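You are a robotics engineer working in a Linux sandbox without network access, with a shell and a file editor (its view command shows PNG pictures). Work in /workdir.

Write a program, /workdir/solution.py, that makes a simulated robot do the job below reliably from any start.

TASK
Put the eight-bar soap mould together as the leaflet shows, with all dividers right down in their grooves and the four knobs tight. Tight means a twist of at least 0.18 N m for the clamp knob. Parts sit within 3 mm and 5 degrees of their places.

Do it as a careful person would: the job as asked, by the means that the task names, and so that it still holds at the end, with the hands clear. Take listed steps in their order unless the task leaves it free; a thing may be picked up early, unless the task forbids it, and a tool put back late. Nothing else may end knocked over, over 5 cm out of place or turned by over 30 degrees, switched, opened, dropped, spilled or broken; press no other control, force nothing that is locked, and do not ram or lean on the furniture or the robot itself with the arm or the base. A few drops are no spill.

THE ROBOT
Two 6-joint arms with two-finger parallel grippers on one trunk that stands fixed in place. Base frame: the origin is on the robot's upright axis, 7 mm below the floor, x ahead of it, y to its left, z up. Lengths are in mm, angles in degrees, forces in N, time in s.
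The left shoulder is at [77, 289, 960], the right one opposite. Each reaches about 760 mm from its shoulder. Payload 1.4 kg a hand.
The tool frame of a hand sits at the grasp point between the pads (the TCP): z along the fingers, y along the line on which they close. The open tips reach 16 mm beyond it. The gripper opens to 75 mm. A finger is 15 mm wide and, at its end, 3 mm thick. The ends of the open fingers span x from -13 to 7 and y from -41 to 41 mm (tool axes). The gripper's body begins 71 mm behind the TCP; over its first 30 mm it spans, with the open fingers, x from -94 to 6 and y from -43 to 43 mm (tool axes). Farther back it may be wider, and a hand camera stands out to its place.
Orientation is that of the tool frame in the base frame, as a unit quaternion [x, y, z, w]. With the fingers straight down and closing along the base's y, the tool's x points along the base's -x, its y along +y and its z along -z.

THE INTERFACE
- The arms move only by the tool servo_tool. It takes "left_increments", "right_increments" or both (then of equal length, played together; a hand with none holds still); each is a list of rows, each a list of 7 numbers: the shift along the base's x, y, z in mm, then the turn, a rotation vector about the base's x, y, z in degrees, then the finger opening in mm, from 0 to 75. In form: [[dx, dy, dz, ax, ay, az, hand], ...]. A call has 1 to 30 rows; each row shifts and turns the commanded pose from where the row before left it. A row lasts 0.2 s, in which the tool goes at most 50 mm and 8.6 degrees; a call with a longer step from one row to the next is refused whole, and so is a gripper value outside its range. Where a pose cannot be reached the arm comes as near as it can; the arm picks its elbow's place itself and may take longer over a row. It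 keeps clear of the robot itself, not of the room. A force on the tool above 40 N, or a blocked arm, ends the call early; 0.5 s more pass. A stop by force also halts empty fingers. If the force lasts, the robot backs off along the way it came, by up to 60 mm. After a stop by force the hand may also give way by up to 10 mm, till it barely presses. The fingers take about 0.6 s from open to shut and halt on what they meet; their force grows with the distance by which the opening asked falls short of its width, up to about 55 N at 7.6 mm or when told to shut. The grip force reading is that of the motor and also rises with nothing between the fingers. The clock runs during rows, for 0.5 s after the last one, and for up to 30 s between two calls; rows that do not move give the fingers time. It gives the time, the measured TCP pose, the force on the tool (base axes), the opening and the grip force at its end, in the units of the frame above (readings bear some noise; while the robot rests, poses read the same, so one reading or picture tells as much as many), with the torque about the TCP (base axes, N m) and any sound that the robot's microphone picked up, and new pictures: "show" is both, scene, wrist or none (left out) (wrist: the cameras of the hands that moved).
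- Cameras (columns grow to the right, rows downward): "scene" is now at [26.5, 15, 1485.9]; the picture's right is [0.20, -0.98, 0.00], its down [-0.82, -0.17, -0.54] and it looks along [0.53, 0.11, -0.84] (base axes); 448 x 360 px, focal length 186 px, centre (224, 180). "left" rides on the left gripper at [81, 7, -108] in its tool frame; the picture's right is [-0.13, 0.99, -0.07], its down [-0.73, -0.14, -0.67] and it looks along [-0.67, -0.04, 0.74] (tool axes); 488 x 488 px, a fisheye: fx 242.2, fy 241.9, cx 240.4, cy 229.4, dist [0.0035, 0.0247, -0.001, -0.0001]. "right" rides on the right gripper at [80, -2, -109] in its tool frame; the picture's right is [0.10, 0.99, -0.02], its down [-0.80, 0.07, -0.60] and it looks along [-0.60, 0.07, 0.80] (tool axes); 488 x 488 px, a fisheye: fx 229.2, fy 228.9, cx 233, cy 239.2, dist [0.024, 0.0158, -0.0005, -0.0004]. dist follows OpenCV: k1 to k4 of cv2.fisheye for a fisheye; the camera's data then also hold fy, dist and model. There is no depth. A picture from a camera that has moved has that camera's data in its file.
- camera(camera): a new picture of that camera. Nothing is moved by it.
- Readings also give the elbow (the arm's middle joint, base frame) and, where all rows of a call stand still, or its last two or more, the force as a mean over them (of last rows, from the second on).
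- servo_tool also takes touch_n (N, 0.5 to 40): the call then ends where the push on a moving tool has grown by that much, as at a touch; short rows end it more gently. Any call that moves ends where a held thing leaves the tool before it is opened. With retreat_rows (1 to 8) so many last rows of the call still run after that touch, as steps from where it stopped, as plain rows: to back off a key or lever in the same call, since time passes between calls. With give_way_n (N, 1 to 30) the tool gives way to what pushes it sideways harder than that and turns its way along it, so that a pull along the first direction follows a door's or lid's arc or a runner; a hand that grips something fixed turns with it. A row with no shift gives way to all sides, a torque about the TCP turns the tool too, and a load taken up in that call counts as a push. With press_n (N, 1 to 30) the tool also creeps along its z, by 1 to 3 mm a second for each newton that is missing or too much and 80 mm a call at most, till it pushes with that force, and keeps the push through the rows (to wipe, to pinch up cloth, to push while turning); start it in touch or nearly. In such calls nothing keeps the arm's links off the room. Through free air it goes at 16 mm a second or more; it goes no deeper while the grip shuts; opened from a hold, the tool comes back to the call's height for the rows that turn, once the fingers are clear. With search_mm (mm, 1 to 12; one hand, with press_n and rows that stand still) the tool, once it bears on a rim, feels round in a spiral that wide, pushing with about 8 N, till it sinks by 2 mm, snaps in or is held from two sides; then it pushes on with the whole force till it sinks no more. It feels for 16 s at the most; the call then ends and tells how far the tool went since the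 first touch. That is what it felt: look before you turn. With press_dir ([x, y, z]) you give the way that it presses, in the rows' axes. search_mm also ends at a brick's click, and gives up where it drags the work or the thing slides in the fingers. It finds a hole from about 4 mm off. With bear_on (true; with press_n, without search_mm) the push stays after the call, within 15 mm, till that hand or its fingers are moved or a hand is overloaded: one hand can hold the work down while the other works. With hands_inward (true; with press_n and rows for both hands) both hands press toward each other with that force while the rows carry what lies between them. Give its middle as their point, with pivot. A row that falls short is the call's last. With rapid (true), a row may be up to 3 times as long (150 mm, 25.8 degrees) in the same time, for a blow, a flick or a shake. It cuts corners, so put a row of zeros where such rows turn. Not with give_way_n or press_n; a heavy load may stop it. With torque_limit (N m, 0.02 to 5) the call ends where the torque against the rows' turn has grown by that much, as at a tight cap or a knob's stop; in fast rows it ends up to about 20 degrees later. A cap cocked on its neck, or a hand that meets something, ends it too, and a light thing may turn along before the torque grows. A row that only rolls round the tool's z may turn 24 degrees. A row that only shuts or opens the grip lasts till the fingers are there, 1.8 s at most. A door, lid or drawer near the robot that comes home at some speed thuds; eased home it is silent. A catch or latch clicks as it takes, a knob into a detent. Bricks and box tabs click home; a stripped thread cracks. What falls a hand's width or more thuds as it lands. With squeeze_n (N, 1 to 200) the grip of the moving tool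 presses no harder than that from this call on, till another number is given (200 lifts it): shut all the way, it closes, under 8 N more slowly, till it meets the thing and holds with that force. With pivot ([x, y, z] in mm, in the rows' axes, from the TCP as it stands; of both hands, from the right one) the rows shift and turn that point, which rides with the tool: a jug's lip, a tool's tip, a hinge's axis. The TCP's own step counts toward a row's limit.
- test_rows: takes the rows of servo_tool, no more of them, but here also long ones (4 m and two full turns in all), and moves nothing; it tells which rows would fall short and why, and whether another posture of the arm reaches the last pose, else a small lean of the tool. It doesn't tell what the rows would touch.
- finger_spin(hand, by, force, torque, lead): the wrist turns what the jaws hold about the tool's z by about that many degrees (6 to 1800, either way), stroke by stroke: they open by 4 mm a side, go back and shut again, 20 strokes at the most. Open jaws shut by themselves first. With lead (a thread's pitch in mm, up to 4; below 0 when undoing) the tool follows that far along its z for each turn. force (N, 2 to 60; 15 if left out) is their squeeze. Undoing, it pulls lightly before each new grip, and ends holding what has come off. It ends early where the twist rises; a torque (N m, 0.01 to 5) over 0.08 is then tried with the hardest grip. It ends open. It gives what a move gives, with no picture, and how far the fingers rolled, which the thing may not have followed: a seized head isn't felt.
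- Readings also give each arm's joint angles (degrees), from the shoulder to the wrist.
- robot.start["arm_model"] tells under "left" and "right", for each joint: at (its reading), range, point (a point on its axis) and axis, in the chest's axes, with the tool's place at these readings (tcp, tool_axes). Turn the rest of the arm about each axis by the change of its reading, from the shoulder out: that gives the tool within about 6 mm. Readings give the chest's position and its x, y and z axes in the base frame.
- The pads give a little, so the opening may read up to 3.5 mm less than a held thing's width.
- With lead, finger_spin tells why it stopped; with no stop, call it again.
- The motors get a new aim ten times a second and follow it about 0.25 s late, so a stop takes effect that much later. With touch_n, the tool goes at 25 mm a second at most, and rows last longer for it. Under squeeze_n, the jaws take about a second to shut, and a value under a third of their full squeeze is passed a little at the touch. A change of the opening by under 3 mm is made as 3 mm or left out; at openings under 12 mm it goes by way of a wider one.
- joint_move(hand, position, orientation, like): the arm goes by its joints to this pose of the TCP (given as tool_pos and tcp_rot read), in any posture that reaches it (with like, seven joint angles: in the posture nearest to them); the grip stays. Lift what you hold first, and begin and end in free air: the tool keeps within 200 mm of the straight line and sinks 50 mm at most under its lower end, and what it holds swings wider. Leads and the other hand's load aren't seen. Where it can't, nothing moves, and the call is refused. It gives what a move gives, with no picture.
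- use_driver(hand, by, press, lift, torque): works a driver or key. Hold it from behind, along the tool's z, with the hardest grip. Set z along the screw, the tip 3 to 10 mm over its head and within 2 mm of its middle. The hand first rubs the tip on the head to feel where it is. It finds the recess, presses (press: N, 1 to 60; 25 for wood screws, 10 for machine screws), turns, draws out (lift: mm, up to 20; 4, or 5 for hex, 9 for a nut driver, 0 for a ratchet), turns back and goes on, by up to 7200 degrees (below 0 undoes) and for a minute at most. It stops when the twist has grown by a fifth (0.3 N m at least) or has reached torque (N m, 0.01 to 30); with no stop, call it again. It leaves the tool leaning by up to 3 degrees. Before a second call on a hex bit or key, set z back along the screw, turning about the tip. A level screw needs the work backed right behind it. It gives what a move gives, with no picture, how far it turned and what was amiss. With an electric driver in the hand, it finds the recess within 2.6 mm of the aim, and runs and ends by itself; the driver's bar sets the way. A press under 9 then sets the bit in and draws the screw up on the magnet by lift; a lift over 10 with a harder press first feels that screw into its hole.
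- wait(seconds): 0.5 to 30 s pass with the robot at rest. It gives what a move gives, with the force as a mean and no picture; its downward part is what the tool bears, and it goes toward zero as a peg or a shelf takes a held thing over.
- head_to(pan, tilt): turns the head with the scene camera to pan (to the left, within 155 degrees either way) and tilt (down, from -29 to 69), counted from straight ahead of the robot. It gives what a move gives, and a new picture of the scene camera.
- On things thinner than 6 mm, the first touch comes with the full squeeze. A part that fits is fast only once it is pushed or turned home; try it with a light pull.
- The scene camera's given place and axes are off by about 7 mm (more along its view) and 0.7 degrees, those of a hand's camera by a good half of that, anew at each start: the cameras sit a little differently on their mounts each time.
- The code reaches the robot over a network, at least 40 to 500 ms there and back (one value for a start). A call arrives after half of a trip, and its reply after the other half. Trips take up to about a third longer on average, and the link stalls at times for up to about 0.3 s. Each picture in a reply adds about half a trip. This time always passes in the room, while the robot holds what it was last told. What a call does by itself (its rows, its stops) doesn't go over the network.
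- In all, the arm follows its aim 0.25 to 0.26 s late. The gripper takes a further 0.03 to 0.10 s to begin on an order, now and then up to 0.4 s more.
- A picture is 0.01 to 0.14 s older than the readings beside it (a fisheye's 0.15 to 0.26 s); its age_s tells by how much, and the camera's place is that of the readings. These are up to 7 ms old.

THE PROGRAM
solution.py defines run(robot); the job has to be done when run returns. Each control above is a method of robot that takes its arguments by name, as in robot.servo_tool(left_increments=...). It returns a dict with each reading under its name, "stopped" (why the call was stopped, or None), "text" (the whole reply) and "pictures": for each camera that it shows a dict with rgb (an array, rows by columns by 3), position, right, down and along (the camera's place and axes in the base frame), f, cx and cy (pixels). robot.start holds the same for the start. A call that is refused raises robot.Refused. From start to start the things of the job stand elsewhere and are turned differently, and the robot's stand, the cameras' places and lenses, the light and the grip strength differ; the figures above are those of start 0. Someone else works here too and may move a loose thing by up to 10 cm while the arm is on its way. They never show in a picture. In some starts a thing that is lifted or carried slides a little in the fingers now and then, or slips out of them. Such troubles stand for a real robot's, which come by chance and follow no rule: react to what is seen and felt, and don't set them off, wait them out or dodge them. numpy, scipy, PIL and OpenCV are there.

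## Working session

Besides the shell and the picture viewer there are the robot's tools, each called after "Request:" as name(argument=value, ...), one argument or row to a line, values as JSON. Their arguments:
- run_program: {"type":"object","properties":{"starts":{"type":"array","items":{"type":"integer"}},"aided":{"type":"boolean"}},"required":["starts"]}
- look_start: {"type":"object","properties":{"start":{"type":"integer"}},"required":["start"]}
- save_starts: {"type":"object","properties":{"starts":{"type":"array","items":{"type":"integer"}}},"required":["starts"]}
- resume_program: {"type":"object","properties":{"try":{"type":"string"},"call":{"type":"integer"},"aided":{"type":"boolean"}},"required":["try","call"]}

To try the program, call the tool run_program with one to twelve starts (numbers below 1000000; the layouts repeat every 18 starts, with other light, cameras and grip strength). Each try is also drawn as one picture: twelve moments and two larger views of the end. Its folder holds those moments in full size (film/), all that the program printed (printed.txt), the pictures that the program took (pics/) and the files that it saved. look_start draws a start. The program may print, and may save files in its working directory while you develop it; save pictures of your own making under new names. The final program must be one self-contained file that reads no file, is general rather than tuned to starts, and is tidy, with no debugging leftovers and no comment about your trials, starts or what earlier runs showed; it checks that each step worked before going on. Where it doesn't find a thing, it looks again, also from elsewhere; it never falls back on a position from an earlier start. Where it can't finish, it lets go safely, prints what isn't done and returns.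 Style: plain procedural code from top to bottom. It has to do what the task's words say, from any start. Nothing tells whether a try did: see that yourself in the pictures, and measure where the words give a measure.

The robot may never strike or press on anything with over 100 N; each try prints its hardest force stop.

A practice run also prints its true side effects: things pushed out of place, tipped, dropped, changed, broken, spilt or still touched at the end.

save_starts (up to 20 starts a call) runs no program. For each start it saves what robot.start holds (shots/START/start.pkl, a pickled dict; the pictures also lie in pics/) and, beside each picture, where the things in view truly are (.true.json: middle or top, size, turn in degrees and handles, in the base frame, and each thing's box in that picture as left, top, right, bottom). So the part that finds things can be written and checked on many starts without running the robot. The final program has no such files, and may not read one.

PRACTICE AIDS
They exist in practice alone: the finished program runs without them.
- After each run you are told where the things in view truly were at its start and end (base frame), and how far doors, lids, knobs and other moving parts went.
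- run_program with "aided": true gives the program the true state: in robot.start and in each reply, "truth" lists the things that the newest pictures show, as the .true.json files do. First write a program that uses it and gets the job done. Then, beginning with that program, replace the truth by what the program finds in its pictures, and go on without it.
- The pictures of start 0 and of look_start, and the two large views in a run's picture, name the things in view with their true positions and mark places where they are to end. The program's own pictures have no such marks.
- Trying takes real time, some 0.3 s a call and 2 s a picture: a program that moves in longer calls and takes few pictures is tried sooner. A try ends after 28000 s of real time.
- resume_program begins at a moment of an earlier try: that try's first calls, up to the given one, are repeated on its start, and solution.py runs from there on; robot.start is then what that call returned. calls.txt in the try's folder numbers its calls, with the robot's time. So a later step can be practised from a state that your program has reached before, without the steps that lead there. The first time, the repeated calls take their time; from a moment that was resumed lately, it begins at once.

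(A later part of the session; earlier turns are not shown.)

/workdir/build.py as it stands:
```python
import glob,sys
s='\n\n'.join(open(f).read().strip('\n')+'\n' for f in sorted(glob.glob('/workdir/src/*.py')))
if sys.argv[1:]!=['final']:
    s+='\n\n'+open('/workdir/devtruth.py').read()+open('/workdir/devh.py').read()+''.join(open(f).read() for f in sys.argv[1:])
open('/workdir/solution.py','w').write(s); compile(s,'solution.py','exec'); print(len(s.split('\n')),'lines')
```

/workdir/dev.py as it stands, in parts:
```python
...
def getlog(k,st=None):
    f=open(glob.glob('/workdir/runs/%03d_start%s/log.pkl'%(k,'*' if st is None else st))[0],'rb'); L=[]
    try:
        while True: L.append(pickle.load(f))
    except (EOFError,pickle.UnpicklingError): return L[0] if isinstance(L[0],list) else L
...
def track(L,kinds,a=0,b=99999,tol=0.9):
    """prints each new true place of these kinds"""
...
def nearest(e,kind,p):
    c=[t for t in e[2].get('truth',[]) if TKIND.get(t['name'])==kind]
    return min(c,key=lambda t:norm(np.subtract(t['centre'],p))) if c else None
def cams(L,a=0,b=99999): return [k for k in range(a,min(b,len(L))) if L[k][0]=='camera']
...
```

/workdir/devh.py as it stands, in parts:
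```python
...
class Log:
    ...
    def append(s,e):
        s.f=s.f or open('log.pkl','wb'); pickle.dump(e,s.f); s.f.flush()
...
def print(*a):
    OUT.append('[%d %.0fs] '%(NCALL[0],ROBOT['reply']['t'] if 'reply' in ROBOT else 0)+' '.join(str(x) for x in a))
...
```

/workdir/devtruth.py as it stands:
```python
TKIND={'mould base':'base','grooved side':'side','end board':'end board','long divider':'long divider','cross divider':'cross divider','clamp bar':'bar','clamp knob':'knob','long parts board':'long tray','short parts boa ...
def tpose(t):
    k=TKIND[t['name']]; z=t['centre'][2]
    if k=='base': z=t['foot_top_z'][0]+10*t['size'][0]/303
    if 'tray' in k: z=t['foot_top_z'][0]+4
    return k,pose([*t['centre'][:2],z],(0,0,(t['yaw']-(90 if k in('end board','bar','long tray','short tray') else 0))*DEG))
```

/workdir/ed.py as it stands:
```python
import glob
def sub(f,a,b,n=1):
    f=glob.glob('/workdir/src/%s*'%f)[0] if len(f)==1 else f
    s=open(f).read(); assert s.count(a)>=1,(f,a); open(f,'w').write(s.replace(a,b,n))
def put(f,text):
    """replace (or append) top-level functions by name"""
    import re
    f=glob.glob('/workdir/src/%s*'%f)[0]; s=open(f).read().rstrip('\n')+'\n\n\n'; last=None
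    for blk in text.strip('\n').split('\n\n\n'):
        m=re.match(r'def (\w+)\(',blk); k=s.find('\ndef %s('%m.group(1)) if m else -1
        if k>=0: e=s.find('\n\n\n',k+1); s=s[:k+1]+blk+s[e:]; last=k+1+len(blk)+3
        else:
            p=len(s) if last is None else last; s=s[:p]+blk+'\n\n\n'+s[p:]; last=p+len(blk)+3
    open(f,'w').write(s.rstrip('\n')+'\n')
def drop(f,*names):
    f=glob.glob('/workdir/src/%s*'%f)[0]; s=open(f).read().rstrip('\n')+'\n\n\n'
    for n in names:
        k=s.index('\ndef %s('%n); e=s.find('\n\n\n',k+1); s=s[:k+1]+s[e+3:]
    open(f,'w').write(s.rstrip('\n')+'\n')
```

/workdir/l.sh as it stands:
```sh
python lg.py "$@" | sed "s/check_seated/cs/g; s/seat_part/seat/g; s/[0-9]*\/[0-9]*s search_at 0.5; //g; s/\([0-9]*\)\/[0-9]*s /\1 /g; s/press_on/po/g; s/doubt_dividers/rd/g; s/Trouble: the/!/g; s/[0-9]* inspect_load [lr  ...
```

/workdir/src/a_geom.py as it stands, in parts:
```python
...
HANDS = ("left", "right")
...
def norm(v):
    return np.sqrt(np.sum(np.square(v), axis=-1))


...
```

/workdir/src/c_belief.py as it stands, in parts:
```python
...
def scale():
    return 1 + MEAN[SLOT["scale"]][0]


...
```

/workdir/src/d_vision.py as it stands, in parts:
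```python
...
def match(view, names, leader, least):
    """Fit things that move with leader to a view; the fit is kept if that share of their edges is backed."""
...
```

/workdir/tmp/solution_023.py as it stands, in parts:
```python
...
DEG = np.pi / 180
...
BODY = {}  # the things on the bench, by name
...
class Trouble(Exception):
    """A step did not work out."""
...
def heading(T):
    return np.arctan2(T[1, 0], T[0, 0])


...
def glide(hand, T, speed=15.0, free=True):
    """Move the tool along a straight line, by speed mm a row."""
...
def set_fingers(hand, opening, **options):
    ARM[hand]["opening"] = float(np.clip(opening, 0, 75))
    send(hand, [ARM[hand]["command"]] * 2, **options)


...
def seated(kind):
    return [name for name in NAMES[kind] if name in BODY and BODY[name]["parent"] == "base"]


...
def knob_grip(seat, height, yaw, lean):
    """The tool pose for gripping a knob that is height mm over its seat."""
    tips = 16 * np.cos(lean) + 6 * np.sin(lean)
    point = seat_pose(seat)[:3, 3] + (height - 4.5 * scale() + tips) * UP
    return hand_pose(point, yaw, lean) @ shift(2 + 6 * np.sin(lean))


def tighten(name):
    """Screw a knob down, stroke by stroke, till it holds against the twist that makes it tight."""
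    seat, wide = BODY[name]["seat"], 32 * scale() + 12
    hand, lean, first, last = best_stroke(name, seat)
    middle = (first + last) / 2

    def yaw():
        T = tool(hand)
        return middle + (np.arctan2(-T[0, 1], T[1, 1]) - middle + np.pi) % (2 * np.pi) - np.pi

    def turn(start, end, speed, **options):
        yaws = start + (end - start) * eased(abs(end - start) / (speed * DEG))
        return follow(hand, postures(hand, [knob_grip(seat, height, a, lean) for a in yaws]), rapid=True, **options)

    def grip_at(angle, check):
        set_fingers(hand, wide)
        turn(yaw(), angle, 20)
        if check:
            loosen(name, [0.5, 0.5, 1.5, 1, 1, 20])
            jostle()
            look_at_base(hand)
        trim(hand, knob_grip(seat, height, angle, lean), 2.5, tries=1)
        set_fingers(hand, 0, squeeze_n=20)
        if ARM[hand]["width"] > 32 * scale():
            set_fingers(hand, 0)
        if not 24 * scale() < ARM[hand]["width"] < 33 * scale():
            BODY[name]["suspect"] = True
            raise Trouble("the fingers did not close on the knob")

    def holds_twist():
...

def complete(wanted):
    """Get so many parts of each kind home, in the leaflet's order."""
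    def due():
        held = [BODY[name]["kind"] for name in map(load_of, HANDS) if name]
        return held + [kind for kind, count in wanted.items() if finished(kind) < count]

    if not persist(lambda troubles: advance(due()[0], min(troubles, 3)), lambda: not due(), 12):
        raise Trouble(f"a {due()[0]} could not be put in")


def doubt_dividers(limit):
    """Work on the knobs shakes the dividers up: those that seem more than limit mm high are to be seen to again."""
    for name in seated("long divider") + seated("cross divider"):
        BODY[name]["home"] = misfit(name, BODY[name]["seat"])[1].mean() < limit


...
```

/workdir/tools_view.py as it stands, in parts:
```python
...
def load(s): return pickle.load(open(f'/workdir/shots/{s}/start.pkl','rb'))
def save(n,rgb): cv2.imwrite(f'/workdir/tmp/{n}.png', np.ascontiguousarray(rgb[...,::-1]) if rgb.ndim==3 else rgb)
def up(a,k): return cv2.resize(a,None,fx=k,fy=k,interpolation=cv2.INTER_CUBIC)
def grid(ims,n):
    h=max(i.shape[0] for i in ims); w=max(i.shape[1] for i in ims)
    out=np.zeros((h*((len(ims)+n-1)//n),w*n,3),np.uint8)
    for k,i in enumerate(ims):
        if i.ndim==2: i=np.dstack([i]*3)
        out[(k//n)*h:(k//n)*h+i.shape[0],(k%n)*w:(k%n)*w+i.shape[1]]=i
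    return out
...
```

```bash
cd /workdir && cat > t_tq3.py <<'E'
import pickle,numpy as np,itertools
np.set_printoptions(precision=2,suppress=True,linewidth=200)
O=pickle.load(open('tmp/tq.pkl','rb'))
def seq(R): return ' '.join(('S' if r[2] else 'f' if r[1] else '')+('%.0f'%(100*r[5])) for r in R)
for o in O:
    if o[:2]==(21,59): print(seq(o[3]),o[4].tolist().__len__(),o[4][:,:2].T, o[3][-1,0]); break
print('base turn',np.percentile([((o[4][-1,3]-o[4][0,3])+90)%180-90 for o in O if len(o[4])],[0,10,50,90,100]))
for o in O[::3]: print(o[1],'l%.0f'%o[3][-1,9],seq(o[3][-11:]),'| base %.1f'%(((o[4][-1,3]-o[4][0,3])+90)%180-90))
free=np.vstack([o[3][(o[3][:,1]==1)&(o[3][:,2]==0)] for o in O]); print('free tz',np.percentile(free[:,5],[0,50,90,99,100]),'lat',np.percentile(free[:,6],[50,90,99,100]),len(free))
print('stops per knob',np.bincount([int(o[3][:,2].sum()) for o in O]))
E
python t_tq3.py
```

```text
f0 f3 f7 f4 f7 f4 f5 f8 S-7 26 25 35 8 [[598.   603.   621.   641.   653.   654.   657.   659.  ]
 [  6.94   6.94   3.94   1.94   1.94   1.94   1.94   1.94]] 648.0
base turn [-1.  0.  0.  0.  1.]
40 l2 f-1 f4 f6 f1 f0 f2 f2 f3 S-11 31 34 | base -1.0
40 l27 f4 f2 f4 f7 f4 f3 f8 f6 f6 S-9 41 | base 0.0
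47 l11 f6 f2 f0 f6 f5 f2 f6 f7 S-7 34 | base 0.0
48 l5 f5 f4 f-1 f8 f2 f0 f4 f12 S-20 31 40 | base 0.0
51 l1 f8 f1 f0 f4 f4 f7 f8 f6 f2 S-5 32 | base 0.0
56 l3 f3 f5 f4 f4 f3 f8 f3 f1 S-2 40 | base 0.0
56 l4 f0 f3 f3 f6 f3 f3 f5 f4 S-8 33 | base -1.0
57 l18 f7 f7 f7 f6 f1 f5 f9 f10 f-6 S-9 35 | base 0.0
60 l11 f5 f6 f7 f9 f5 f4 f4 S-4 26 28 39 | base 0.0
61 l3 f6 f7 f2 f5 f7 f-4 f6 f3 f19 S-1 46 | base 0.0
61 l3 f3 f6 f7 f2 f4 f6 f2 S-1 19 28 51 | base 0.0
64 l8 f4 f5 f4 f9 f7 f2 f7 f5 f6 S-10 38 | base 0.0
71 l7 f5 f9 f-2 f8 f2 f3 f3 f5 S-6 25 41 | base 0.0
106 l4 f0 f6 f9 f1 f11 f1 f5 f7 S-11 39 | base 0.0
106 l37 f4 f8 f10 f3 f8 f4 f-1 f7 S-7 30 35 | base 0.0
48 l13 f6 f2 f4 f4 f1 f2 f6 f11 S-5 30 48 | base -1.0
49 l1 f5 f6 f4 f-3 f-4 f3 f-2 f-1 S-13 25 32 | base 0.0
50 l11 f3 f7 f7 f5 f5 f7 f6 f3 f10 S-5 37 | base 0.0
54 l2 f6 f2 f9 f5 f6 f5 f-1 f3 S-2 47 | base 0.0
54 l2 f9 f6 f2 f6 f1 f2 f1 f7 S-2 33 | base 0.0
55 l1 f6 f7 f7 f3 f6 f8 f5 f3 S-15 27 45 | base 0.0
58 l1 f3 f2 f6 f7 f1 f4 f4 f2 S-5 31 42 | base 0.0
59 l3 f3 f7 f4 f7 f4 f5 f8 S-7 26 25 35 | base 0.0
59 l2 f6 f4 f3 f6 f7 f4 f6 f3 S3 39 | base 0.0
62 l33 f4 f1 f9 f8 f5 f1 f2 f6 S-17 27 42 | base 0.0
63 l2 f4 f0 f8 f4 f4 f2 f6 f2 S-19 24 42 | base 0.0
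70 l4 f7 f7 f2 f2 f6 f3 f1 f2 S-7 36 | base 0.0
70 l37 f6 f2 f3 f6 f0 f8 f-2 f6 f4 S-13 39 | base 0.0
88 l43 f5 f5 f-3 f9 f8 f8 f6 f10 S-18 29 34 | base 0.0
49 l1 f2 f4 f11 f8 f5 f12 f2 f-3 S-13 23 32 | base 0.0
65 l2 f5 f0 f2 f8 f4 f2 f2 S-5 42 | base 0.0
65 l10 f6 f6 f6 f9 f7 f8 f11 f7 S-5 42 | base 0.0
66 l5 f-1 f6 f2 f5 f8 f8 f8 f7 S-2 26 40 | base -1.0
67 l1 f0 f3 f3 f0 f3 f4 f-4 f7 S-8 31 50 | base 0.0
69 l2 f5 f1 f3 f-1 f9 f7 f-2 f4 S-14 28 47 | base 0.0
69 l35 f6 f9 f3 f6 f7 f10 f5 f5 S-9 28 39 | base 0.0
74 l30 f4 f4 f8 f7 f5 f8 f6 S-1 20 23 37 | base 1.0
75 l21 f5 f4 f5 f1 S-9 3 6 f4 f4 S-9 35 | base 1.0
78 l3 f7 f6 f3 f6 f-3 f6 f7 S-5 24 27 42 | base 0.0
78 l11 f5 f9 f5 f7 f4 f3 f3 f3 f-1 S-5 37 | base 0.0
81 l42 4 f8 f-2 f1 f1 f4 f5 f4 f7 S-11 35 | base 0.0
82 l2 f3 f3 f4 f10 f4 f5 f3 f7 f1 S-4 35 | base 0.0
89 l3 f3 f7 f3 f3 f8 S-6 19 27 25 30 36 | base 0.0
89 l3 f2 f3 f2 f2 f5 f5 f4 f5 f4 S-13 32 | base 0.0
free tz [-0.06  0.04  0.08  0.12  0.2 ] lat [0.14 0.24 0.33 0.4 ] 1438
stops per knob [  0 123   7]
```

```bash
cd /workdir && ls runs/025_start213/pics | tr '\n' ' '; cat > t213.py <<'E'
from dev import *
ims=[]
for f in sorted(glob.glob('runs/025_start213/pics/*left.png'))[-6:]:
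    im=up(np.ascontiguousarray(cv2.imread(f)[90:340,115:365,::-1][::-1,::-1]),2).copy(); cv2.putText(im,f[-12:-9],(5,25),0,.9,(255,255,0),2); ims.append(im)
save('a',grid(ims,3))
L=getlog(21,59); track(L,['knob','bar','side'],540,2000,0.7)
O=pickle.load(open('tmp/tq.pkl','rb'))
tot=[(-o[3][:,4].sum(),o[1]) for o in O]; print(np.percentile([t[0] for t in tot],[0,2,10,50,90,100]),[round(t[0]) for t in tot if t[1]==59])
E
python t213.py
```

```text
1035_left.json 1035_left.png 1037_left.json 1037_left.png 1039_left.json 1039_left.png 1041_left.json 1041_left.png 1043_left.json 1043_left.png 1045_left.json 1045_left.png #542 bar [438. 297. 830.] [824.0, 835.0] -94; #545 bar [436. 296. 816.] [810.0, 821.0] -94; #550 bar [435. 296. 800.] [795.0, 805.0] -94; #578 knob [348. -99. 809.] [800.0, 818.0] 36; #580 knob [330.  53. 875.] [866.0, 884.0] -4; #583 knob [329.  53. 833.] [824.0, 843.0] -4; #598 knob [330.  52. 819.] [810.0, 827.0] -139; #621 knob [330.  52. 816.] [807.0, 825.0] 29; #641 knob [330.  52. 814.] [805.0, 823.0] -158; #678 knob [330.  52. 813.] [805.0, 822.0] 142; #696 knob [ 345. -141.  804.] [795.0, 813.0] -6; #699 knob [349. 304. 875.] [865.0, 885.0] -139; #702 knob [348. 304. 835.] [825.0, 844.0] -138; #711 knob [348. 302. 819.] [810.0, 828.0] 173; #735 knob [348. 302. 816.] [807.0, 825.0] -40; #754 knob [348. 302. 814.] [805.0, 823.0] 105; #766 bar [435. 296. 799.] [795.0, 804.0] -94; #766 knob [348. 302. 813.] [804.0, 822.0] -79; #776 knob [ 382. -279.  806.] [797.0, 815.0] -120; #778 knob [505.  39. 874.] [864.0, 883.0] -110; #781 knob [506.  39. 831.] [821.0, 840.0] -110; #791 bar [416.  46. 800.] [795.0, 804.0] 86; #791 knob [505.  39. 819.] [810.0, 828.0] -151; #815 knob [505.  39. 817.] [808.0, 826.0] -29; #834 knob [505.  39. 816.] [807.0, 824.0] 92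; #855 knob [505.  39. 814.] [805.0, 823.0] -24; #873 bar [417.  45. 799.] [795.0, 804.0] 85; #873 knob [505.  39. 813.] [804.0, 822.0] -46; #933 knob [ 434. -120.  801.] [792.0, 810.0] 136; #936 knob [520. 294. 872.] [863.0, 880.0] 146; #939 knob [522. 294. 832.] [823.0, 841.0] 146; #949 knob [523. 289. 819.] [810.0, 828.0] 73; #972 knob [523. 289. 816.] [807.0, 825.0] -118; #991 knob [523. 289. 814.] [805.0, 823.0] 53; #996 knob [523. 290. 813.] [804.0, 822.0] -151; 
[-2264.63 -1567.41 -1427.63 -1045.04  2178.28  2597.62] [-986, -826, 2052, -1189]
```

View /workdir/tmp/a.png

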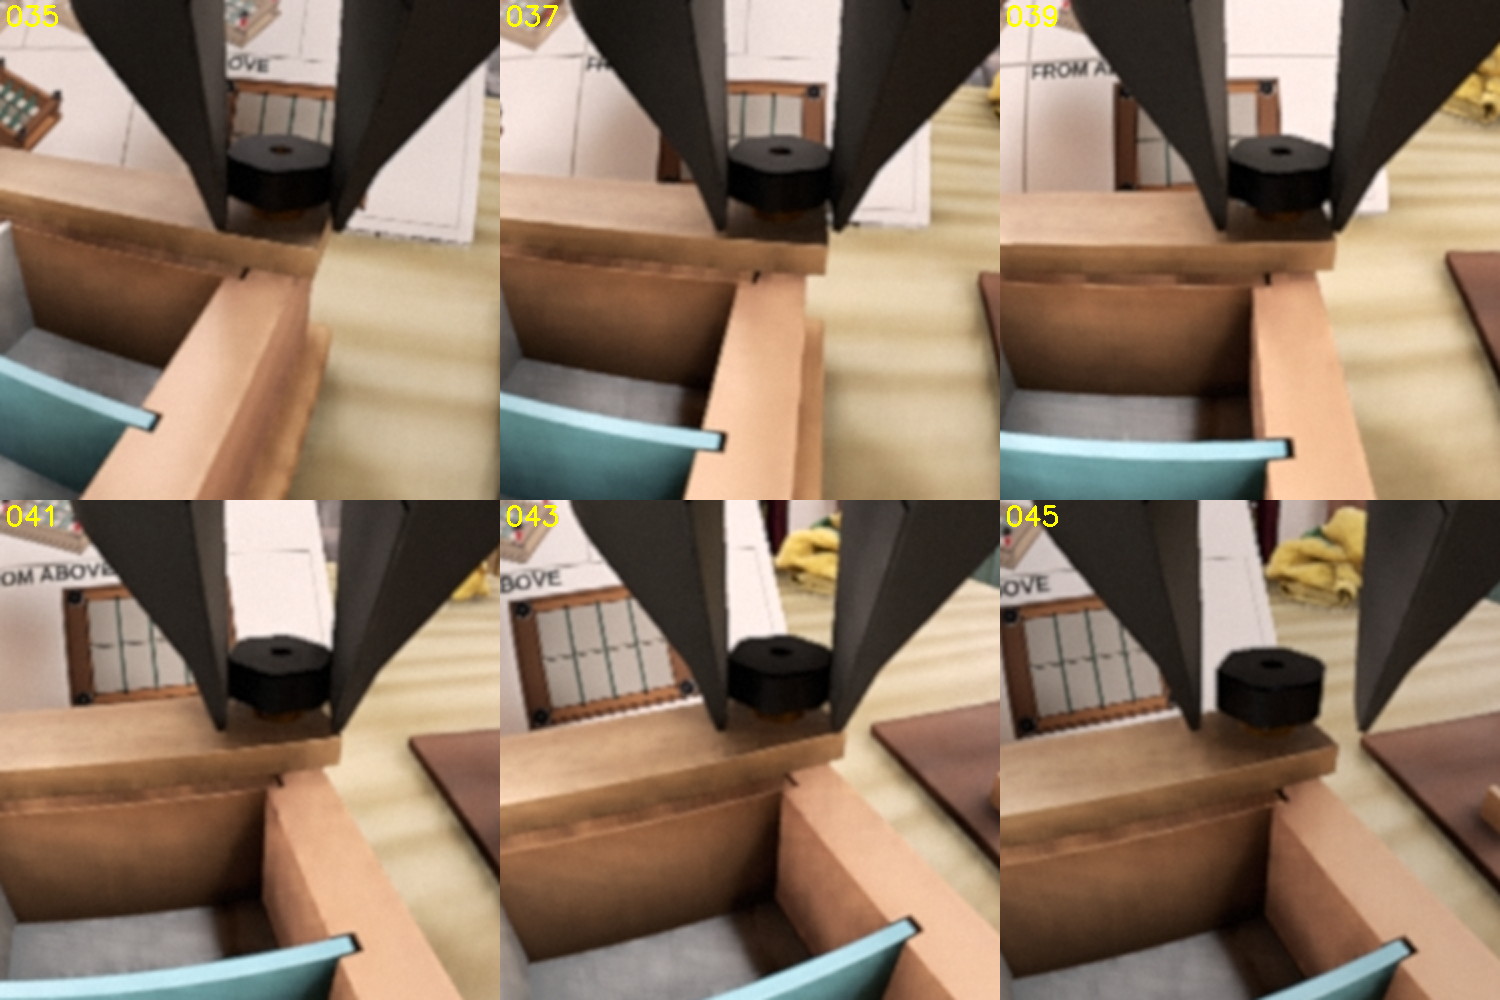

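```bash
cd /workdir && cp -r src tmp/src_023 && python - <<'E'
from ed import *
sub('h','''    """Screw a knob down, stroke by stroke, till it holds against the twist that makes it tight."""
    seat, wide = BODY[name]["seat"], 32 * scale() + 12
''','''    """Screw a knob down, stroke by stroke, till it holds against the twist that makes it tight.

    A finger that catches on the bar would feel the same, so a knob is sure only once it has held again,
    straight away, in a higher grip from another heading.
    """
    seat, wide, held_at = BODY[name]["seat"], 32 * scale() + 12, BODY[name].get("held at")
''')
sub('h','''    set_fingers(hand, wide)
    glide(hand, knob_grip(seat, height, middle, lean), 8)
    for stroke in range(int(12 * 2 * np.pi / (first - last))):
        grip_at(first, stroke % 4 == 0)
        free = turn(yaw(), last, 16, torque_limit=0.22)
        height = max(height - (first - yaw()) / (2 * np.pi), 0)
        if not free and holds_twist():
            break
    else:
        BODY[name]["suspect"] = True
        raise Trouble("the knob does not come tight")
''','''    height += 0 if held_at is None else 2
    set_fingers(hand, wide)
    glide(hand, knob_grip(seat, height, middle, lean), 8)
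    if held_at is not None:
        grip_at(max(first, middle, key=lambda angle: abs(np.sin(angle - 15 * DEG - held_at))), True)
    tight = BODY[name]["sure"] = held_at is not None and holds_twist()
    for stroke in range(int(12 * 2 * np.pi / (first - last))):
        if tight:
            break
        grip_at(first, stroke % 4 == 0)
        free = turn(yaw(), last, 16, torque_limit=0.22)
        height = max(height - (first - yaw()) / (2 * np.pi), 0)
        tight = not free and holds_twist()
    if not tight:
        BODY[name]["suspect"] = True
        raise Trouble("the knob does not come tight")
    BODY[name]["held at"] = yaw()
''')
sub('i','''            complete(wanted)
    doubt_dividers(-np.inf)
''','''            complete(wanted)
    for _ in range(3):
        for name in seated("knob"):
            BODY[name]["home"] = BODY[name]["sure"]
        complete(wanted)
    doubt_dividers(-np.inf)
''')
E
awk 'length>120' src/*.py; grep -n "def set_place" -A10 src/c_belief.py; grep -n "def attach" -A16 src/c_belief.py; grep -n "stroke\|4200" devh.py; python build.py
```

```text
143:def set_place(name, T, parent):
144-    """The thing is at T and rides on parent."""
145-    redefine(name, adjoint(inv(T)) @ (place_slope(name) - place_slope(parent)))
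146-    BODY[name].update(parent=parent, pose=inv(place(parent)) @ T)
147-
148-
149-def attach(name, parent):
150-    set_place(name, place(name), parent)
151-
152-
153-def assume(name, T, parent, doubt):
149:def attach(name, parent):
150-    set_place(name, place(name), parent)
151-
152-
153-def assume(name, T, parent, doubt):
154-    """Learn that a thing is at T, as seen from parent, to within doubt (mm and degrees; inf for not known)."""
155-    known = np.isfinite(doubt)
156-    now = place(name)
157-    slope = (adjoint(inv(now)) @ (place_slope(name) - place_slope(parent)))[known]
158-    noise = (np.array(doubt) * [1, 1, 1, DEG, DEG, DEG])[known]
159-    gain = np.linalg.solve(slope @ COV @ slope.T + np.diag(noise ** 2), slope @ COV).T
160-    MEAN[:] += gain @ gap(np.eye(4), inv(now) @ T)[known]
161-    COV[:] -= gain @ slope @ COV
162-
163-
164-def note_joints(hand, q):
165-    """Follow an arm to new readings: its play changes sides, its wobble is renewed and old lessons fade a little."""
12:NCALL=[0]; TMAX=[4200]
25:                h='left' if 'left_increments' in k else 'right'; print('  stroke',len(k[h+'_increments']),r[h+'_wrist_torque'],r[h+'_force'],r[h+'_grip_width'],'STOP' if r.get('stopped') else '')
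2799 lines
```

Request:
run_program(
  starts=[213,87,124,86,107,79],
  aided=true,
)

```text
start 213: the simulator could not run this start; take another

start 87: the simulator could not run this start; take another

start 124: the simulator could not run this start; take another

start 86: the simulator could not run this start; take another

start 107: the simulator could not run this start; take another

start 79: the simulator could not run this start; take another
```

```bash
cd /workdir; df -h /workdir /tmp | cat; du -sh runs tmp; ls runs | tail -8; free -m | head -2; python -c "import solution; print('imports')"
```

```text
Filesystem      Size  Used Avail Use% Mounted on
/dev/vda        252G   31G   51G  38% /
/dev/vda        252G   31G   51G  38% /
28G	runs
1.3G	tmp
024_start217
025_start213
026_start107
026_start124
026_start213
026_start79
026_start86
026_start87
               total        used        free      shared  buff/cache   available
Mem:            3984         388        3225          13         644        3596
imports
```

```bash
cd /workdir && ls -la --time-style=full-iso runs/026_* | head -40; ls -la --time-style=full-iso solution.py runs/025_start213/film.png; tail -3 runs/026_*/printed.txt runs/026_*/out.txt 2>/dev/null | cut -c1-200
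```

```text
runs/026_start107:
total 163164
drwxr-xr-x   4 agent agent      4096 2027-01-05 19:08:59.335194143 +0000 .
drwxr-xr-x 124 agent agent      4096 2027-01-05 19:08:57.771784864 +0000 ..
drwxr-xr-x   2 agent agent     36864 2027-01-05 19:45:23.339804247 +0000 .link
-rw-r--r--   1 agent agent 166881283 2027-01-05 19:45:23.329084681 +0000 log.pkl
drwxr-xr-x   2 agent agent     12288 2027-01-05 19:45:10.743195290 +0000 pics
-rw-r--r--   1 agent agent         0 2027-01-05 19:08:58.137932902 +0000 printed.txt
-rw-r--r--   1 agent agent    130840 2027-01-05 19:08:57.781592738 +0000 solution.py

runs/026_start124:
total 167528
drwxr-xr-x   4 agent agent      4096 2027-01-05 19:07:08.069643796 +0000 .
drwxr-xr-x 124 agent agent      4096 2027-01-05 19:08:57.771784864 +0000 ..
drwxr-xr-x   2 agent agent     36864 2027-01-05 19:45:25.061084603 +0000 .link
-rw-r--r--   1 agent agent 171348480 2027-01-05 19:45:24.549084626 +0000 log.pkl
drwxr-xr-x   2 agent agent     12288 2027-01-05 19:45:24.521986700 +0000 pics
-rw-r--r--   1 agent agent         0 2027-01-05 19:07:07.789010626 +0000 printed.txt
-rw-r--r--   1 agent agent    130840 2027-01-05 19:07:07.435177841 +0000 solution.py

runs/026_start213:
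total 158436
drwxr-xr-x   4 agent agent      4096 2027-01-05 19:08:26.282770775 +0000 .
drwxr-xr-x 124 agent agent      4096 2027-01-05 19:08:57.771784864 +0000 ..
drwxr-xr-x   2 agent agent     36864 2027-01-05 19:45:22.446821371 +0000 .link
-rw-r--r--   1 agent agent 162040982 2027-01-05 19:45:22.437084721 +0000 log.pkl
drwxr-xr-x   2 agent agent     12288 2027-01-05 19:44:34.217189488 +0000 pics
-rw-r--r--   1 agent agent         0 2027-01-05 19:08:25.657157268 +0000 printed.txt
-rw-r--r--   1 agent agent    130840 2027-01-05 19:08:25.287261620 +0000 solution.py

runs/026_start79:
total 170160
drwxr-xr-x   4 agent agent      4096 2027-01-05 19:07:03.841084159 +0000 .
drwxr-xr-x 124 agent agent      4096 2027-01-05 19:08:57.771784864 +0000 ..
drwxr-xr-x   2 agent agent     36864 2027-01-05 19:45:19.687326673 +0000 .link
-rw-r--r--   1 agent agent 174045570 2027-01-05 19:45:19.673084845 +0000 log.pkl
drwxr-xr-x   2 agent agent     12288 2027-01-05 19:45:11.628910527 +0000 pics
-rw-r--r--   1 agent agent         0 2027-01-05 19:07:03.506038365 +0000 printed.txt
-rw-r--r--   1 agent agent    130840 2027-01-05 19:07:03.183574760 +0000 solution.py

-rw-r--r-- 1 agent agent 1564144 1970-01-01 00:00:00.000000000 +0000 runs/025_start213/film.png
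-rw-r--r-- 1 agent agent  130840 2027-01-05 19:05:33.330044518 +0000 solution.py
```

```bash
cd /workdir && cat > t_tq4.py <<'E'
from dev import *
import re
for d in sorted(glob.glob('runs/%03d_start*'%int(sys.argv[1]))):
    k,st=map(int,re.match(r'runs/(\d+)_start(\d+)',d).groups()); L=getlog(k,st); out=[]; p0=None
    for i,e in enumerate(L):
        n,kw,r=e[:3]
        if n!='servo_tool' or not kw.get('rapid'): continue
        h=[h for h in HANDS if h+'_increments' in kw][0]
        if kw[h+'_increments'][-1][6]>1: continue
        p=np.array(r[h+'_tool_pos'])
        if p0 is None or norm(p-p0)>80: out.append([h[0],[],i,i,p])
        p0=p; out[-1][3]=i; t='%.0f'%(100*r[h+'_wrist_torque'][2])
        out[-1][1].append('S' if r['stopped'] else '.' if 'torque_limit' in kw else ' '+t)
    def yw(a,b,p):
        c=cams(L); c0=[j for j in c if j<a][-1]; c1=[j for j in c if j>b]
        if not c1: return ''
        t0,t1=nearest(L[c0],'knob',p),nearest(L[c1[0]],'knob',p)
        return 'z%.0f d%.0f'%(t1['centre'][2],(t0['yaw']-t1['yaw']+180)%360-180)
    print(st,len(L),'calls, t=%.0f'%[e[2]['t'] for e in L if 't' in e[2]][-1],' | '.join('%s%s %s'%(o[0],''.join(o[1]),yw(*o[2:])) for o in out),'CRACK' if any('crack' in e[2].get('text','') for e in L) else '')
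E
python t_tq4.py 26; ps aux | grep -c "[s]olution"
```

```text
107 559 calls, t=1478  
124 568 calls, t=1464  
213 578 calls, t=1468 l.........S 21 36  
79 577 calls, t=1410 l..........S z829 d-46 
86 593 calls, t=1547 l..  
87 575 calls, t=1471 l..  
0
```

Request:
run_program(
  starts=[105,123,142,104,125,97],
  aided=true,
)

```text
start 105: the program ran to its end; ended at 2336 s after 1009 calls; force stops 0; side effects: none; picture: runs/027_start105/film.png
truly, at the start (base frame, mm): mould base middle [507.0, 205.0, 791.0], turned 173.0 degrees; grooved side middle [434.0, 531.0, 778.0], turned -174.0 degrees; clamp bar middle [388.0, 666.0, 761.0], turned -83.0 degrees; grooved side middle [449.0, 480.0, 778.0], turned -178.0 degrees; clamp bar middle [421.0, 601.0, 761.0], turned 96.0 degrees; long divider middle [445.0, 567.0, 777.0], turned -173.0 degrees; end board middle [581.0, 37.0, 778.0], turned 91.0 degrees; end board middle [577.0, -24.0, 778.0], turned 90.0 degrees; cross divider middle [582.0, -46.0, 777.0], turned -179.0 degrees; cross divider middle [565.0, -67.0, 777.0], turned -179.0 degrees; cross divider middle [583.0, -129.0, 777.0], turned -179.0 degrees; clamp knob middle [440.0, 47.0, 765.0], turned 20.0 degrees; clamp knob middle [438.0, -4.0, 765.0], turned 90.0 degrees; clamp knob middle [453.0, -69.0, 765.0], turned -65.0 degrees; clamp knob middle [441.0, -146.0, 765.0], turned 139.0 degrees; long parts board middle [445.0, 568.0, 760.0], turned -83.0 degrees
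truly, at the end (base frame, mm): mould base middle [452.0, 223.0, 791.0], turned -173.0 degrees; grooved side middle [462.0, 137.0, 789.0], turned 7.0 degrees; clamp bar middle [574.0, 239.0, 816.0], turned -173.0 degrees; grooved side middle [440.0, 309.0, 789.0], turned -173.0 degrees; clamp bar middle [330.0, 206.0, 816.0], turned 7.0 degrees; long divider middle [452.0, 223.0, 789.0], turned -173.0 degrees; end board middle [344.0, 209.0, 789.0], turned 7.0 degrees; end board middle [559.0, 236.0, 789.0], turned -173.0 degrees; cross divider middle [451.0, 223.0, 789.0], turned 97.0 degrees; cross divider middle [503.0, 229.0, 789.0], turned 97.0 degrees; cross divider middle [400.0, 216.0, 789.0], turned -82.0 degrees; clamp knob middle [319.0, 292.0, 829.0], turned -145.0 degrees; clamp knob middle [341.0, 122.0, 829.0], turned -87.0 degrees; clamp knob middle [584.0, 153.0, 829.0], turned 119.0 degrees; long parts board middle [445.0, 567.0, 760.0], turned -83.0 degrees
[1009 2336s] real 4010 cpu 193

start 123: the program ran to its end; ended at 2380 s after 1009 calls; force stops 0; side effects: none; picture: runs/027_start123/film.png
truly, at the start (base frame, mm): mould base middle [507.0, 205.0, 791.0], turned 173.0 degrees; grooved side middle [434.0, 531.0, 778.0], turned -174.0 degrees; clamp bar middle [388.0, 666.0, 761.0], turned -83.0 degrees; grooved side middle [449.0, 480.0, 778.0], turned -178.0 degrees; clamp bar middle [421.0, 601.0, 761.0], turned 96.0 degrees; long divider middle [445.0, 567.0, 777.0], turned -173.0 degrees; end board middle [581.0, 37.0, 778.0], turned 91.0 degrees; end board middle [577.0, -24.0, 778.0], turned 90.0 degrees; cross divider middle [582.0, -46.0, 777.0], turned -179.0 degrees; cross divider middle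 [565.0, -67.0, 777.0], turned -179.0 degrees; cross divider middle [583.0, -129.0, 777.0], turned -179.0 degrees; clamp knob middle [440.0, 47.0, 765.0], turned 20.0 degrees; clamp knob middle [438.0, -4.0, 765.0], turned 90.0 degrees; clamp knob middle [453.0, -69.0, 765.0], turned -65.0 degrees; clamp knob middle [441.0, -146.0, 765.0], turned 139.0 degrees; long parts board middle [445.0, 568.0, 760.0], turned -83.0 degrees
truly, at the end (base frame, mm): mould base middle [451.0, 231.0, 791.0], turned -173.0 degrees; grooved side middle [440.0, 317.0, 789.0], turned -173.0 degrees; clamp bar middle [572.0, 247.0, 816.0], turned -172.0 degrees; grooved side middle [461.0, 145.0, 789.0], turned 7.0 degrees; clamp bar middle [329.0, 216.0, 816.0], turned 7.0 degrees; long divider middle [450.0, 232.0, 789.0], turned -173.0 degrees; end board middle [343.0, 218.0, 789.0], turned 7.0 degrees; end board middle [558.0, 245.0, 789.0], turned -173.0 degrees; cross divider middle [502.0, 238.0, 789.0], turned 97.0 degrees; cross divider middle [450.0, 232.0, 789.0], turned 97.0 degrees; cross divider middle [399.0, 225.0, 789.0], turned -83.0 degrees; clamp knob middle [318.0, 301.0, 829.0], turned -93.0 degrees; clamp knob middle [340.0, 130.0, 829.0], turned -94.0 degrees; clamp knob middle [562.0, 332.0, 829.0], turned -178.0 degrees; clamp knob middle [583.0, 161.0, 829.0], turned 115.0 degrees; long parts board middle [445.0, 568.0, 760.0], turned -83.0 degrees
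[1009 2380s] real 4450 cpu 203

start 142: the program ran to its end; ended at 2586 s after 1117 calls; force stops 0; side effects: none; picture: runs/027_start142/film.png
truly, at the start (base frame, mm): mould base middle [477.0, 84.0, 782.0], turned 173.0 degrees; grooved side middle [506.0, 397.0, 768.0], turned -171.0 degrees; clamp bar middle [510.0, 531.0, 750.0], turned 93.0 degrees; grooved side middle [502.0, 347.0, 768.0], turned -170.0 degrees; clamp bar middle [512.0, 478.0, 750.0], turned 96.0 degrees; long divider middle [514.0, 434.0, 767.0], turned -168.0 degrees; end board middle [505.0, -109.0, 768.0], turned 82.0 degrees; end board middle [499.0, -153.0, 768.0], turned 82.0 degrees; cross divider middle [490.0, -178.0, 767.0], turned 169.0 degrees; cross divider middle [488.0, -260.0, 767.0], turned 165.0 degrees; cross divider middle [478.0, -301.0, 767.0], turned 175.0 degrees; clamp knob middle [377.0, -66.0, 754.0], turned 172.0 degrees; clamp knob middle [383.0, -128.0, 754.0], turned -38.0 degrees; clamp knob middle [343.0, -214.0, 754.0], turned -178.0 degrees; clamp knob middle [357.0, -272.0, 754.0], turned 101.0 degrees; long parts board middle [514.0, 435.0, 748.0], turned -87.0 degrees
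truly, at the end (base frame, mm): mould base middle [480.0, 76.0, 782.0], turned 162.0 degrees; grooved side middle [453.0, -13.0, 780.0], turned -18.0 degrees; clamp bar middle [604.0, 36.0, 808.0], turned 163.0 degrees; grooved side middle [507.0, 165.0, 780.0], turned 162.0 degrees; clamp bar middle [354.0, 115.0, 808.0], turned -18.0 degrees; long divider middle [479.0, 76.0, 780.0], turned 162.0 degrees; end board middle [370.0, 111.0, 780.0], turned -17.0 degrees; end board middle [590.0, 41.0, 780.0], turned 163.0 degrees; cross divider middle [427.0, 93.0, 780.0], turned -107.0 degrees; cross divider middle [533.0, 59.0, 779.0], turned -107.0 degrees; cross divider middle [480.0, 76.0, 780.0], turned -107.0 degrees; clamp knob middle [382.0, 203.0, 823.0], turned -85.0 degrees; clamp knob middle [327.0, 28.0, 823.0], turned 21.0 degrees; clamp knob middle [633.0, 124.0, 823.0], turned -31.0 degrees; clamp knob middle [577.0, -51.0, 823.0], turned 138.0 degrees; long parts board middle [514.0, 435.0, 748.0], turned -87.0 degrees
[1117 2586s] real 4376 cpu 209

start 104: the program ran to its end; ended at 4201 s after 1929 calls; force stops 0; side effects: bm knob2 on the floor; picture: runs/027_start104/film.png
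truly, at the start (base frame, mm): mould base middle [470.0, 133.0, 781.0], turned -109.0 degrees; grooved side middle [427.0, 404.0, 767.0], turned 173.0 degrees; clamp bar middle [477.0, 545.0, 750.0], turned -111.0 degrees; grooved side middle [439.0, 354.0, 767.0], turned 169.0 degrees; clamp bar middle [464.0, 479.0, 750.0], turned 79.0 degrees; long divider middle [456.0, 438.0, 767.0], turned 169.0 degrees; end board middle [515.0, -115.0, 767.0], turned 85.0 degrees; end board middle [512.0, -157.0, 767.0], turned 85.0 degrees; cross divider middle [508.0, -200.0, 767.0], turned 175.0 degrees; cross divider middle [496.0, -252.0, 767.0], turned 176.0 degrees; cross divider middle [500.0, -284.0, 767.0], turned 175.0 degrees; clamp knob middle [403.0, -94.0, 754.0], turned 92.0 degrees; clamp knob middle [373.0, -164.0, 754.0], turned -154.0 degrees; clamp knob middle [343.0, -213.0, 749.0], turned -59.0 degrees; clamp knob middle [373.0, -250.0, 754.0], turned -174.0 degrees; short parts board middle [478.0, -196.0, 749.0], turned -95.0 degrees
truly, at the end (base frame, mm): 
[0]: raise KeyboardInterrupt
                             ^^^^^^^^^^^^^^^^^^^^^^^
KeyboardInterrupt

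[1929 4198s] real 5799 cpu 696

start 125: the program ran to its end; ended at 4202 s after 1774 calls; force stops 0; side effects: bm knob3 on the floor; picture: runs/027_start125/film.png
truly, at the start (base frame, mm): mould base middle [540.0, 152.0, 781.0], turned -81.0 degrees; grooved side middle [455.0, 459.0, 769.0], turned -180.0 degrees; clamp bar middle [465.0, 591.0, 752.0], turned 90.0 degrees; grooved side middle [453.0, 415.0, 769.0], turned -179.0 degrees; clamp bar middle [477.0, 536.0, 752.0], turned 96.0 degrees; long divider middle [472.0, 490.0, 768.0], turned 179.0 degrees; end board middle [509.0, -51.0, 769.0], turned 105.0 degrees; end board middle [519.0, -90.0, 769.0], turned 105.0 degrees; cross divider middle [520.0, -115.0, 768.0], turned -164.0 degrees; cross divider middle [539.0, -168.0, 768.0], turned -165.0 degrees; cross divider middle [549.0, -207.0, 768.0], turned -165.0 degrees; clamp knob middle [374.0, -67.0, 756.0], turned -156.0 degrees; clamp knob middle [407.0, -154.0, 756.0], turned -52.0 degrees; clamp knob middle [423.0, -203.0, 756.0], turned -119.0 degrees; clamp knob middle [396.0, -223.0, 752.0], turned 169.0 degrees; long parts board middle [465.0, 504.0, 751.0], turned -90.0 degrees
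truly, at the end (base frame, mm): mould base middle [477.0, 173.0, 781.0], turned -85.0 degrees; grooved side middle [560.0, 181.0, 780.0], turned 95.0 degrees; clamp bar middle [487.0, 54.0, 806.0], turned 95.0 degrees; grooved side middle [393.0, 165.0, 780.0], turned -84.0 degrees; clamp bar middle [465.0, 290.0, 806.0], turned 95.0 degrees; long divider middle [477.0, 173.0, 779.0], turned 95.0 degrees; end board middle [487.0, 69.0, 780.0], turned 95.0 degrees; end board middle [467.0, 277.0, 780.0], turned -85.0 degrees; cross divider middle [481.0, 123.0, 779.0], turned -175.0 degrees; cross divider middle [476.0, 173.0, 779.0], turned -175.0 degrees; cross divider middle [472.0, 223.0, 780.0], turned 5.0 degrees; clamp knob middle [405.0, 47.0, 819.0], turned 136.0 degrees; clamp knob middle [548.0, 299.0, 819.0], turned -105.0 degrees; clamp knob middle [571.0, 63.0, 819.0], turned 147.0 degrees; short parts board middle [498.0, -133.0, 751.0], turned -76.0 degrees; long parts board middle [465.0, 504.0, 751.0], turned -90.0 degrees
[0]: raise KeyboardInterrupt
                             ^^^^^^^^^^^^^^^^^^^^^^^
KeyboardInterrupt

[1774 4199s] real 5686 cpu 626

start 97: the program ran to its end; ended at 2133 s after 917 calls; force stops 0; side effects: none; picture: runs/027_start97/film.png
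truly, at the start (base frame, mm): mould base middle [377.0, 251.0, 791.0], turned -74.0 degrees; grooved side middle [297.0, 530.0, 778.0], turned 171.0 degrees; clamp bar middle [320.0, 662.0, 762.0], turned 79.0 degrees; grooved side middle [287.0, 496.0, 778.0], turned 169.0 degrees; clamp bar middle [311.0, 615.0, 762.0], turned 79.0 degrees; long divider middle [303.0, 576.0, 778.0], turned 169.0 degrees; end board middle [458.0, 91.0, 778.0], turned -75.0 degrees; end board middle [447.0, 38.0, 778.0], turned 115.0 degrees; cross divider middle [471.0, 7.0, 778.0], turned -167.0 degrees; cross divider middle [488.0, -35.0, 778.0], turned -163.0 degrees; cross divider middle [487.0, -95.0, 778.0], turned -168.0 degrees; clamp knob middle [353.0, 42.0, 766.0], turned -167.0 degrees; clamp knob middle [343.0, -24.0, 766.0], turned 137.0 degrees; clamp knob middle [371.0, -60.0, 766.0], turned 108.0 degrees; clamp knob middle [340.0, -149.0, 759.0], turned -62.0 degrees; long parts board middle [303.0, 577.0, 761.0], turned -101.0 degrees
truly, at the end (base frame, mm): mould base middle [377.0, 251.0, 791.0], turned -74.0 degrees; grooved side middle [296.0, 227.0, 790.0], turned -74.0 degrees; clamp bar middle [345.0, 366.0, 816.0], turned 106.0 degrees; grooved side middle [459.0, 273.0, 790.0], turned 106.0 degrees; clamp bar middle [411.0, 136.0, 816.0], turned 106.0 degrees; long divider middle [378.0, 250.0, 789.0], turned 106.0 degrees; end board middle [349.0, 351.0, 790.0], turned -74.0 degrees; end board middle [407.0, 149.0, 790.0], turned 106.0 degrees; cross divider middle [364.0, 299.0, 789.0], turned -164.0 degrees; cross divider middle [392.0, 201.0, 789.0], turned -164.0 degrees; cross divider middle [378.0, 250.0, 789.0], turned -164.0 degrees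; clamp knob middle [425.0, 388.0, 829.0], turned 154.0 degrees; clamp knob middle [491.0, 159.0, 829.0], turned 50.0 degrees; clamp knob middle [330.0, 113.0, 829.0], turned -26.0 degrees; clamp knob middle [264.0, 343.0, 829.0], turned 118.0 degrees; long parts board middle [303.0, 577.0, 761.0], turned -101.0 degrees
[917 2133s] real 3871 cpu 179
```

```bash
cd /workdir; python t_tq4.py 27; for s in 104 125; do grep -n "take knob" runs/027_start$s/out.txt | head -1; ./l.sh 027 $s 520 1100 | cut -c1-1700; done
```

```text
427:[543 1268s] take knob 1 right
; 521 seat l B2; ii542 cs B2; 543 rd 1.0; 543 take K1 r; 553 seat r K1; i558 dab_on r K1 3.0; .560 start_thread r K1; 565 tighten K1; 634 rd 1.0; 634 cs X3; 638 po X3 0.2 12.0; 648 take K4 l; i659 put_away l !!#666heard: thud, thud']; 667 ! K4 does not sit in the fingers as it should; 669 search_for knob; 861 Trouble: no Kis to be seen; 863 search_for knob; 1053 Trouble: no Kis to be seen; 1055 search_for knob; 1096 search_at 0.5
399:[531 1293s] take knob 1 left
; 520 cs X2; 523 po X2 -0.0 12.0; 531 take K1 l; 540 seat l K1; i546 dab_on l K1 3.0; .548 start_thread l K1; 553 tighten K1; 617 rd 1.0; 617 cs X3; 618 po X3 -0.2 12.0; 629 take K2 l; 641 seat l K2; i647 dab_on l K2 3.0; .649 start_thread l K2; 654 tighten K2; 718 rd 1.0; 718 cs L; 719 po L 0.2 12.0; 727 cs X1; 728 po X1 0.2 12.0; 739 cs X2; 740 po X2 0.2 12.0; 748 cs X3; 749 po X3 0.2 12.0; 757 take K4 l; 769 seat l K4; i775 dab_on l K4 3.0; .777 start_thread l K4; 782 tighten K4 !!#804 1 (l hand): the held thing l the tool']; 890 rd 1.0; 890 take K3 l; i903 put_away l !!#908heard: thud']; 909 ! K3 does not sit in the fingers as it should; 911 search_for knob; 928 take K3 l; 931 ! Kis not where it was; 933 search_for knob; 990 !re is no way to get a Kto its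 seat; 992 search_for knob; 1025 take K3 l; 1031 ! Kis not where it was; 1033 search_for knob; 1052 !re is no way to get a Kto its seat; 1054 search_for knob; 1096 search_at 0.5Traceback (most recent call last):
  File "/workdir/t_tq4.py", line 19, in <module>
    print(st,len(L),'calls, t=%.0f'%[e[2]['t'] for e in L if 't' in e[2]][-1],' | '.join('%s%s %s'%(o[0],''.join(o[1]),yw(*o[2:])) for o in out),'CRACK' if any('crack' in e[2].get('text','') for e in L) else '')
                                                                              ~~~~~~~~~~^^^^^^^^^^^^^^^^^^^^^^^^^^^^^^^^^^^^^^^^^^^^^^^^^^^^^^^^
  File "/workdir/t_tq4.py", line 19, in <genexpr>
    print(st,len(L),'calls, t=%.0f'%[e[2]['t'] for e in L if 't' in e[2]][-1],' | '.join('%s%s %s'%(o[0],''.join(o[1]),yw(*o[2:])) for o in out),'CRACK' if any('crack' in e[2].get('text','') for e in L) else '')
                                                                                                                       ~~^^^^^^^^
  File "/workdir/t_tq4.py", line 18, in yw
    return 'z%.0f d%.0f'%(t1['centre'][2],(t0['yaw']-t1['yaw']+180)%360-180)
                          ~~^^^^^^^^^^
TypeError: 'NoneType' object is not subscriptable
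```

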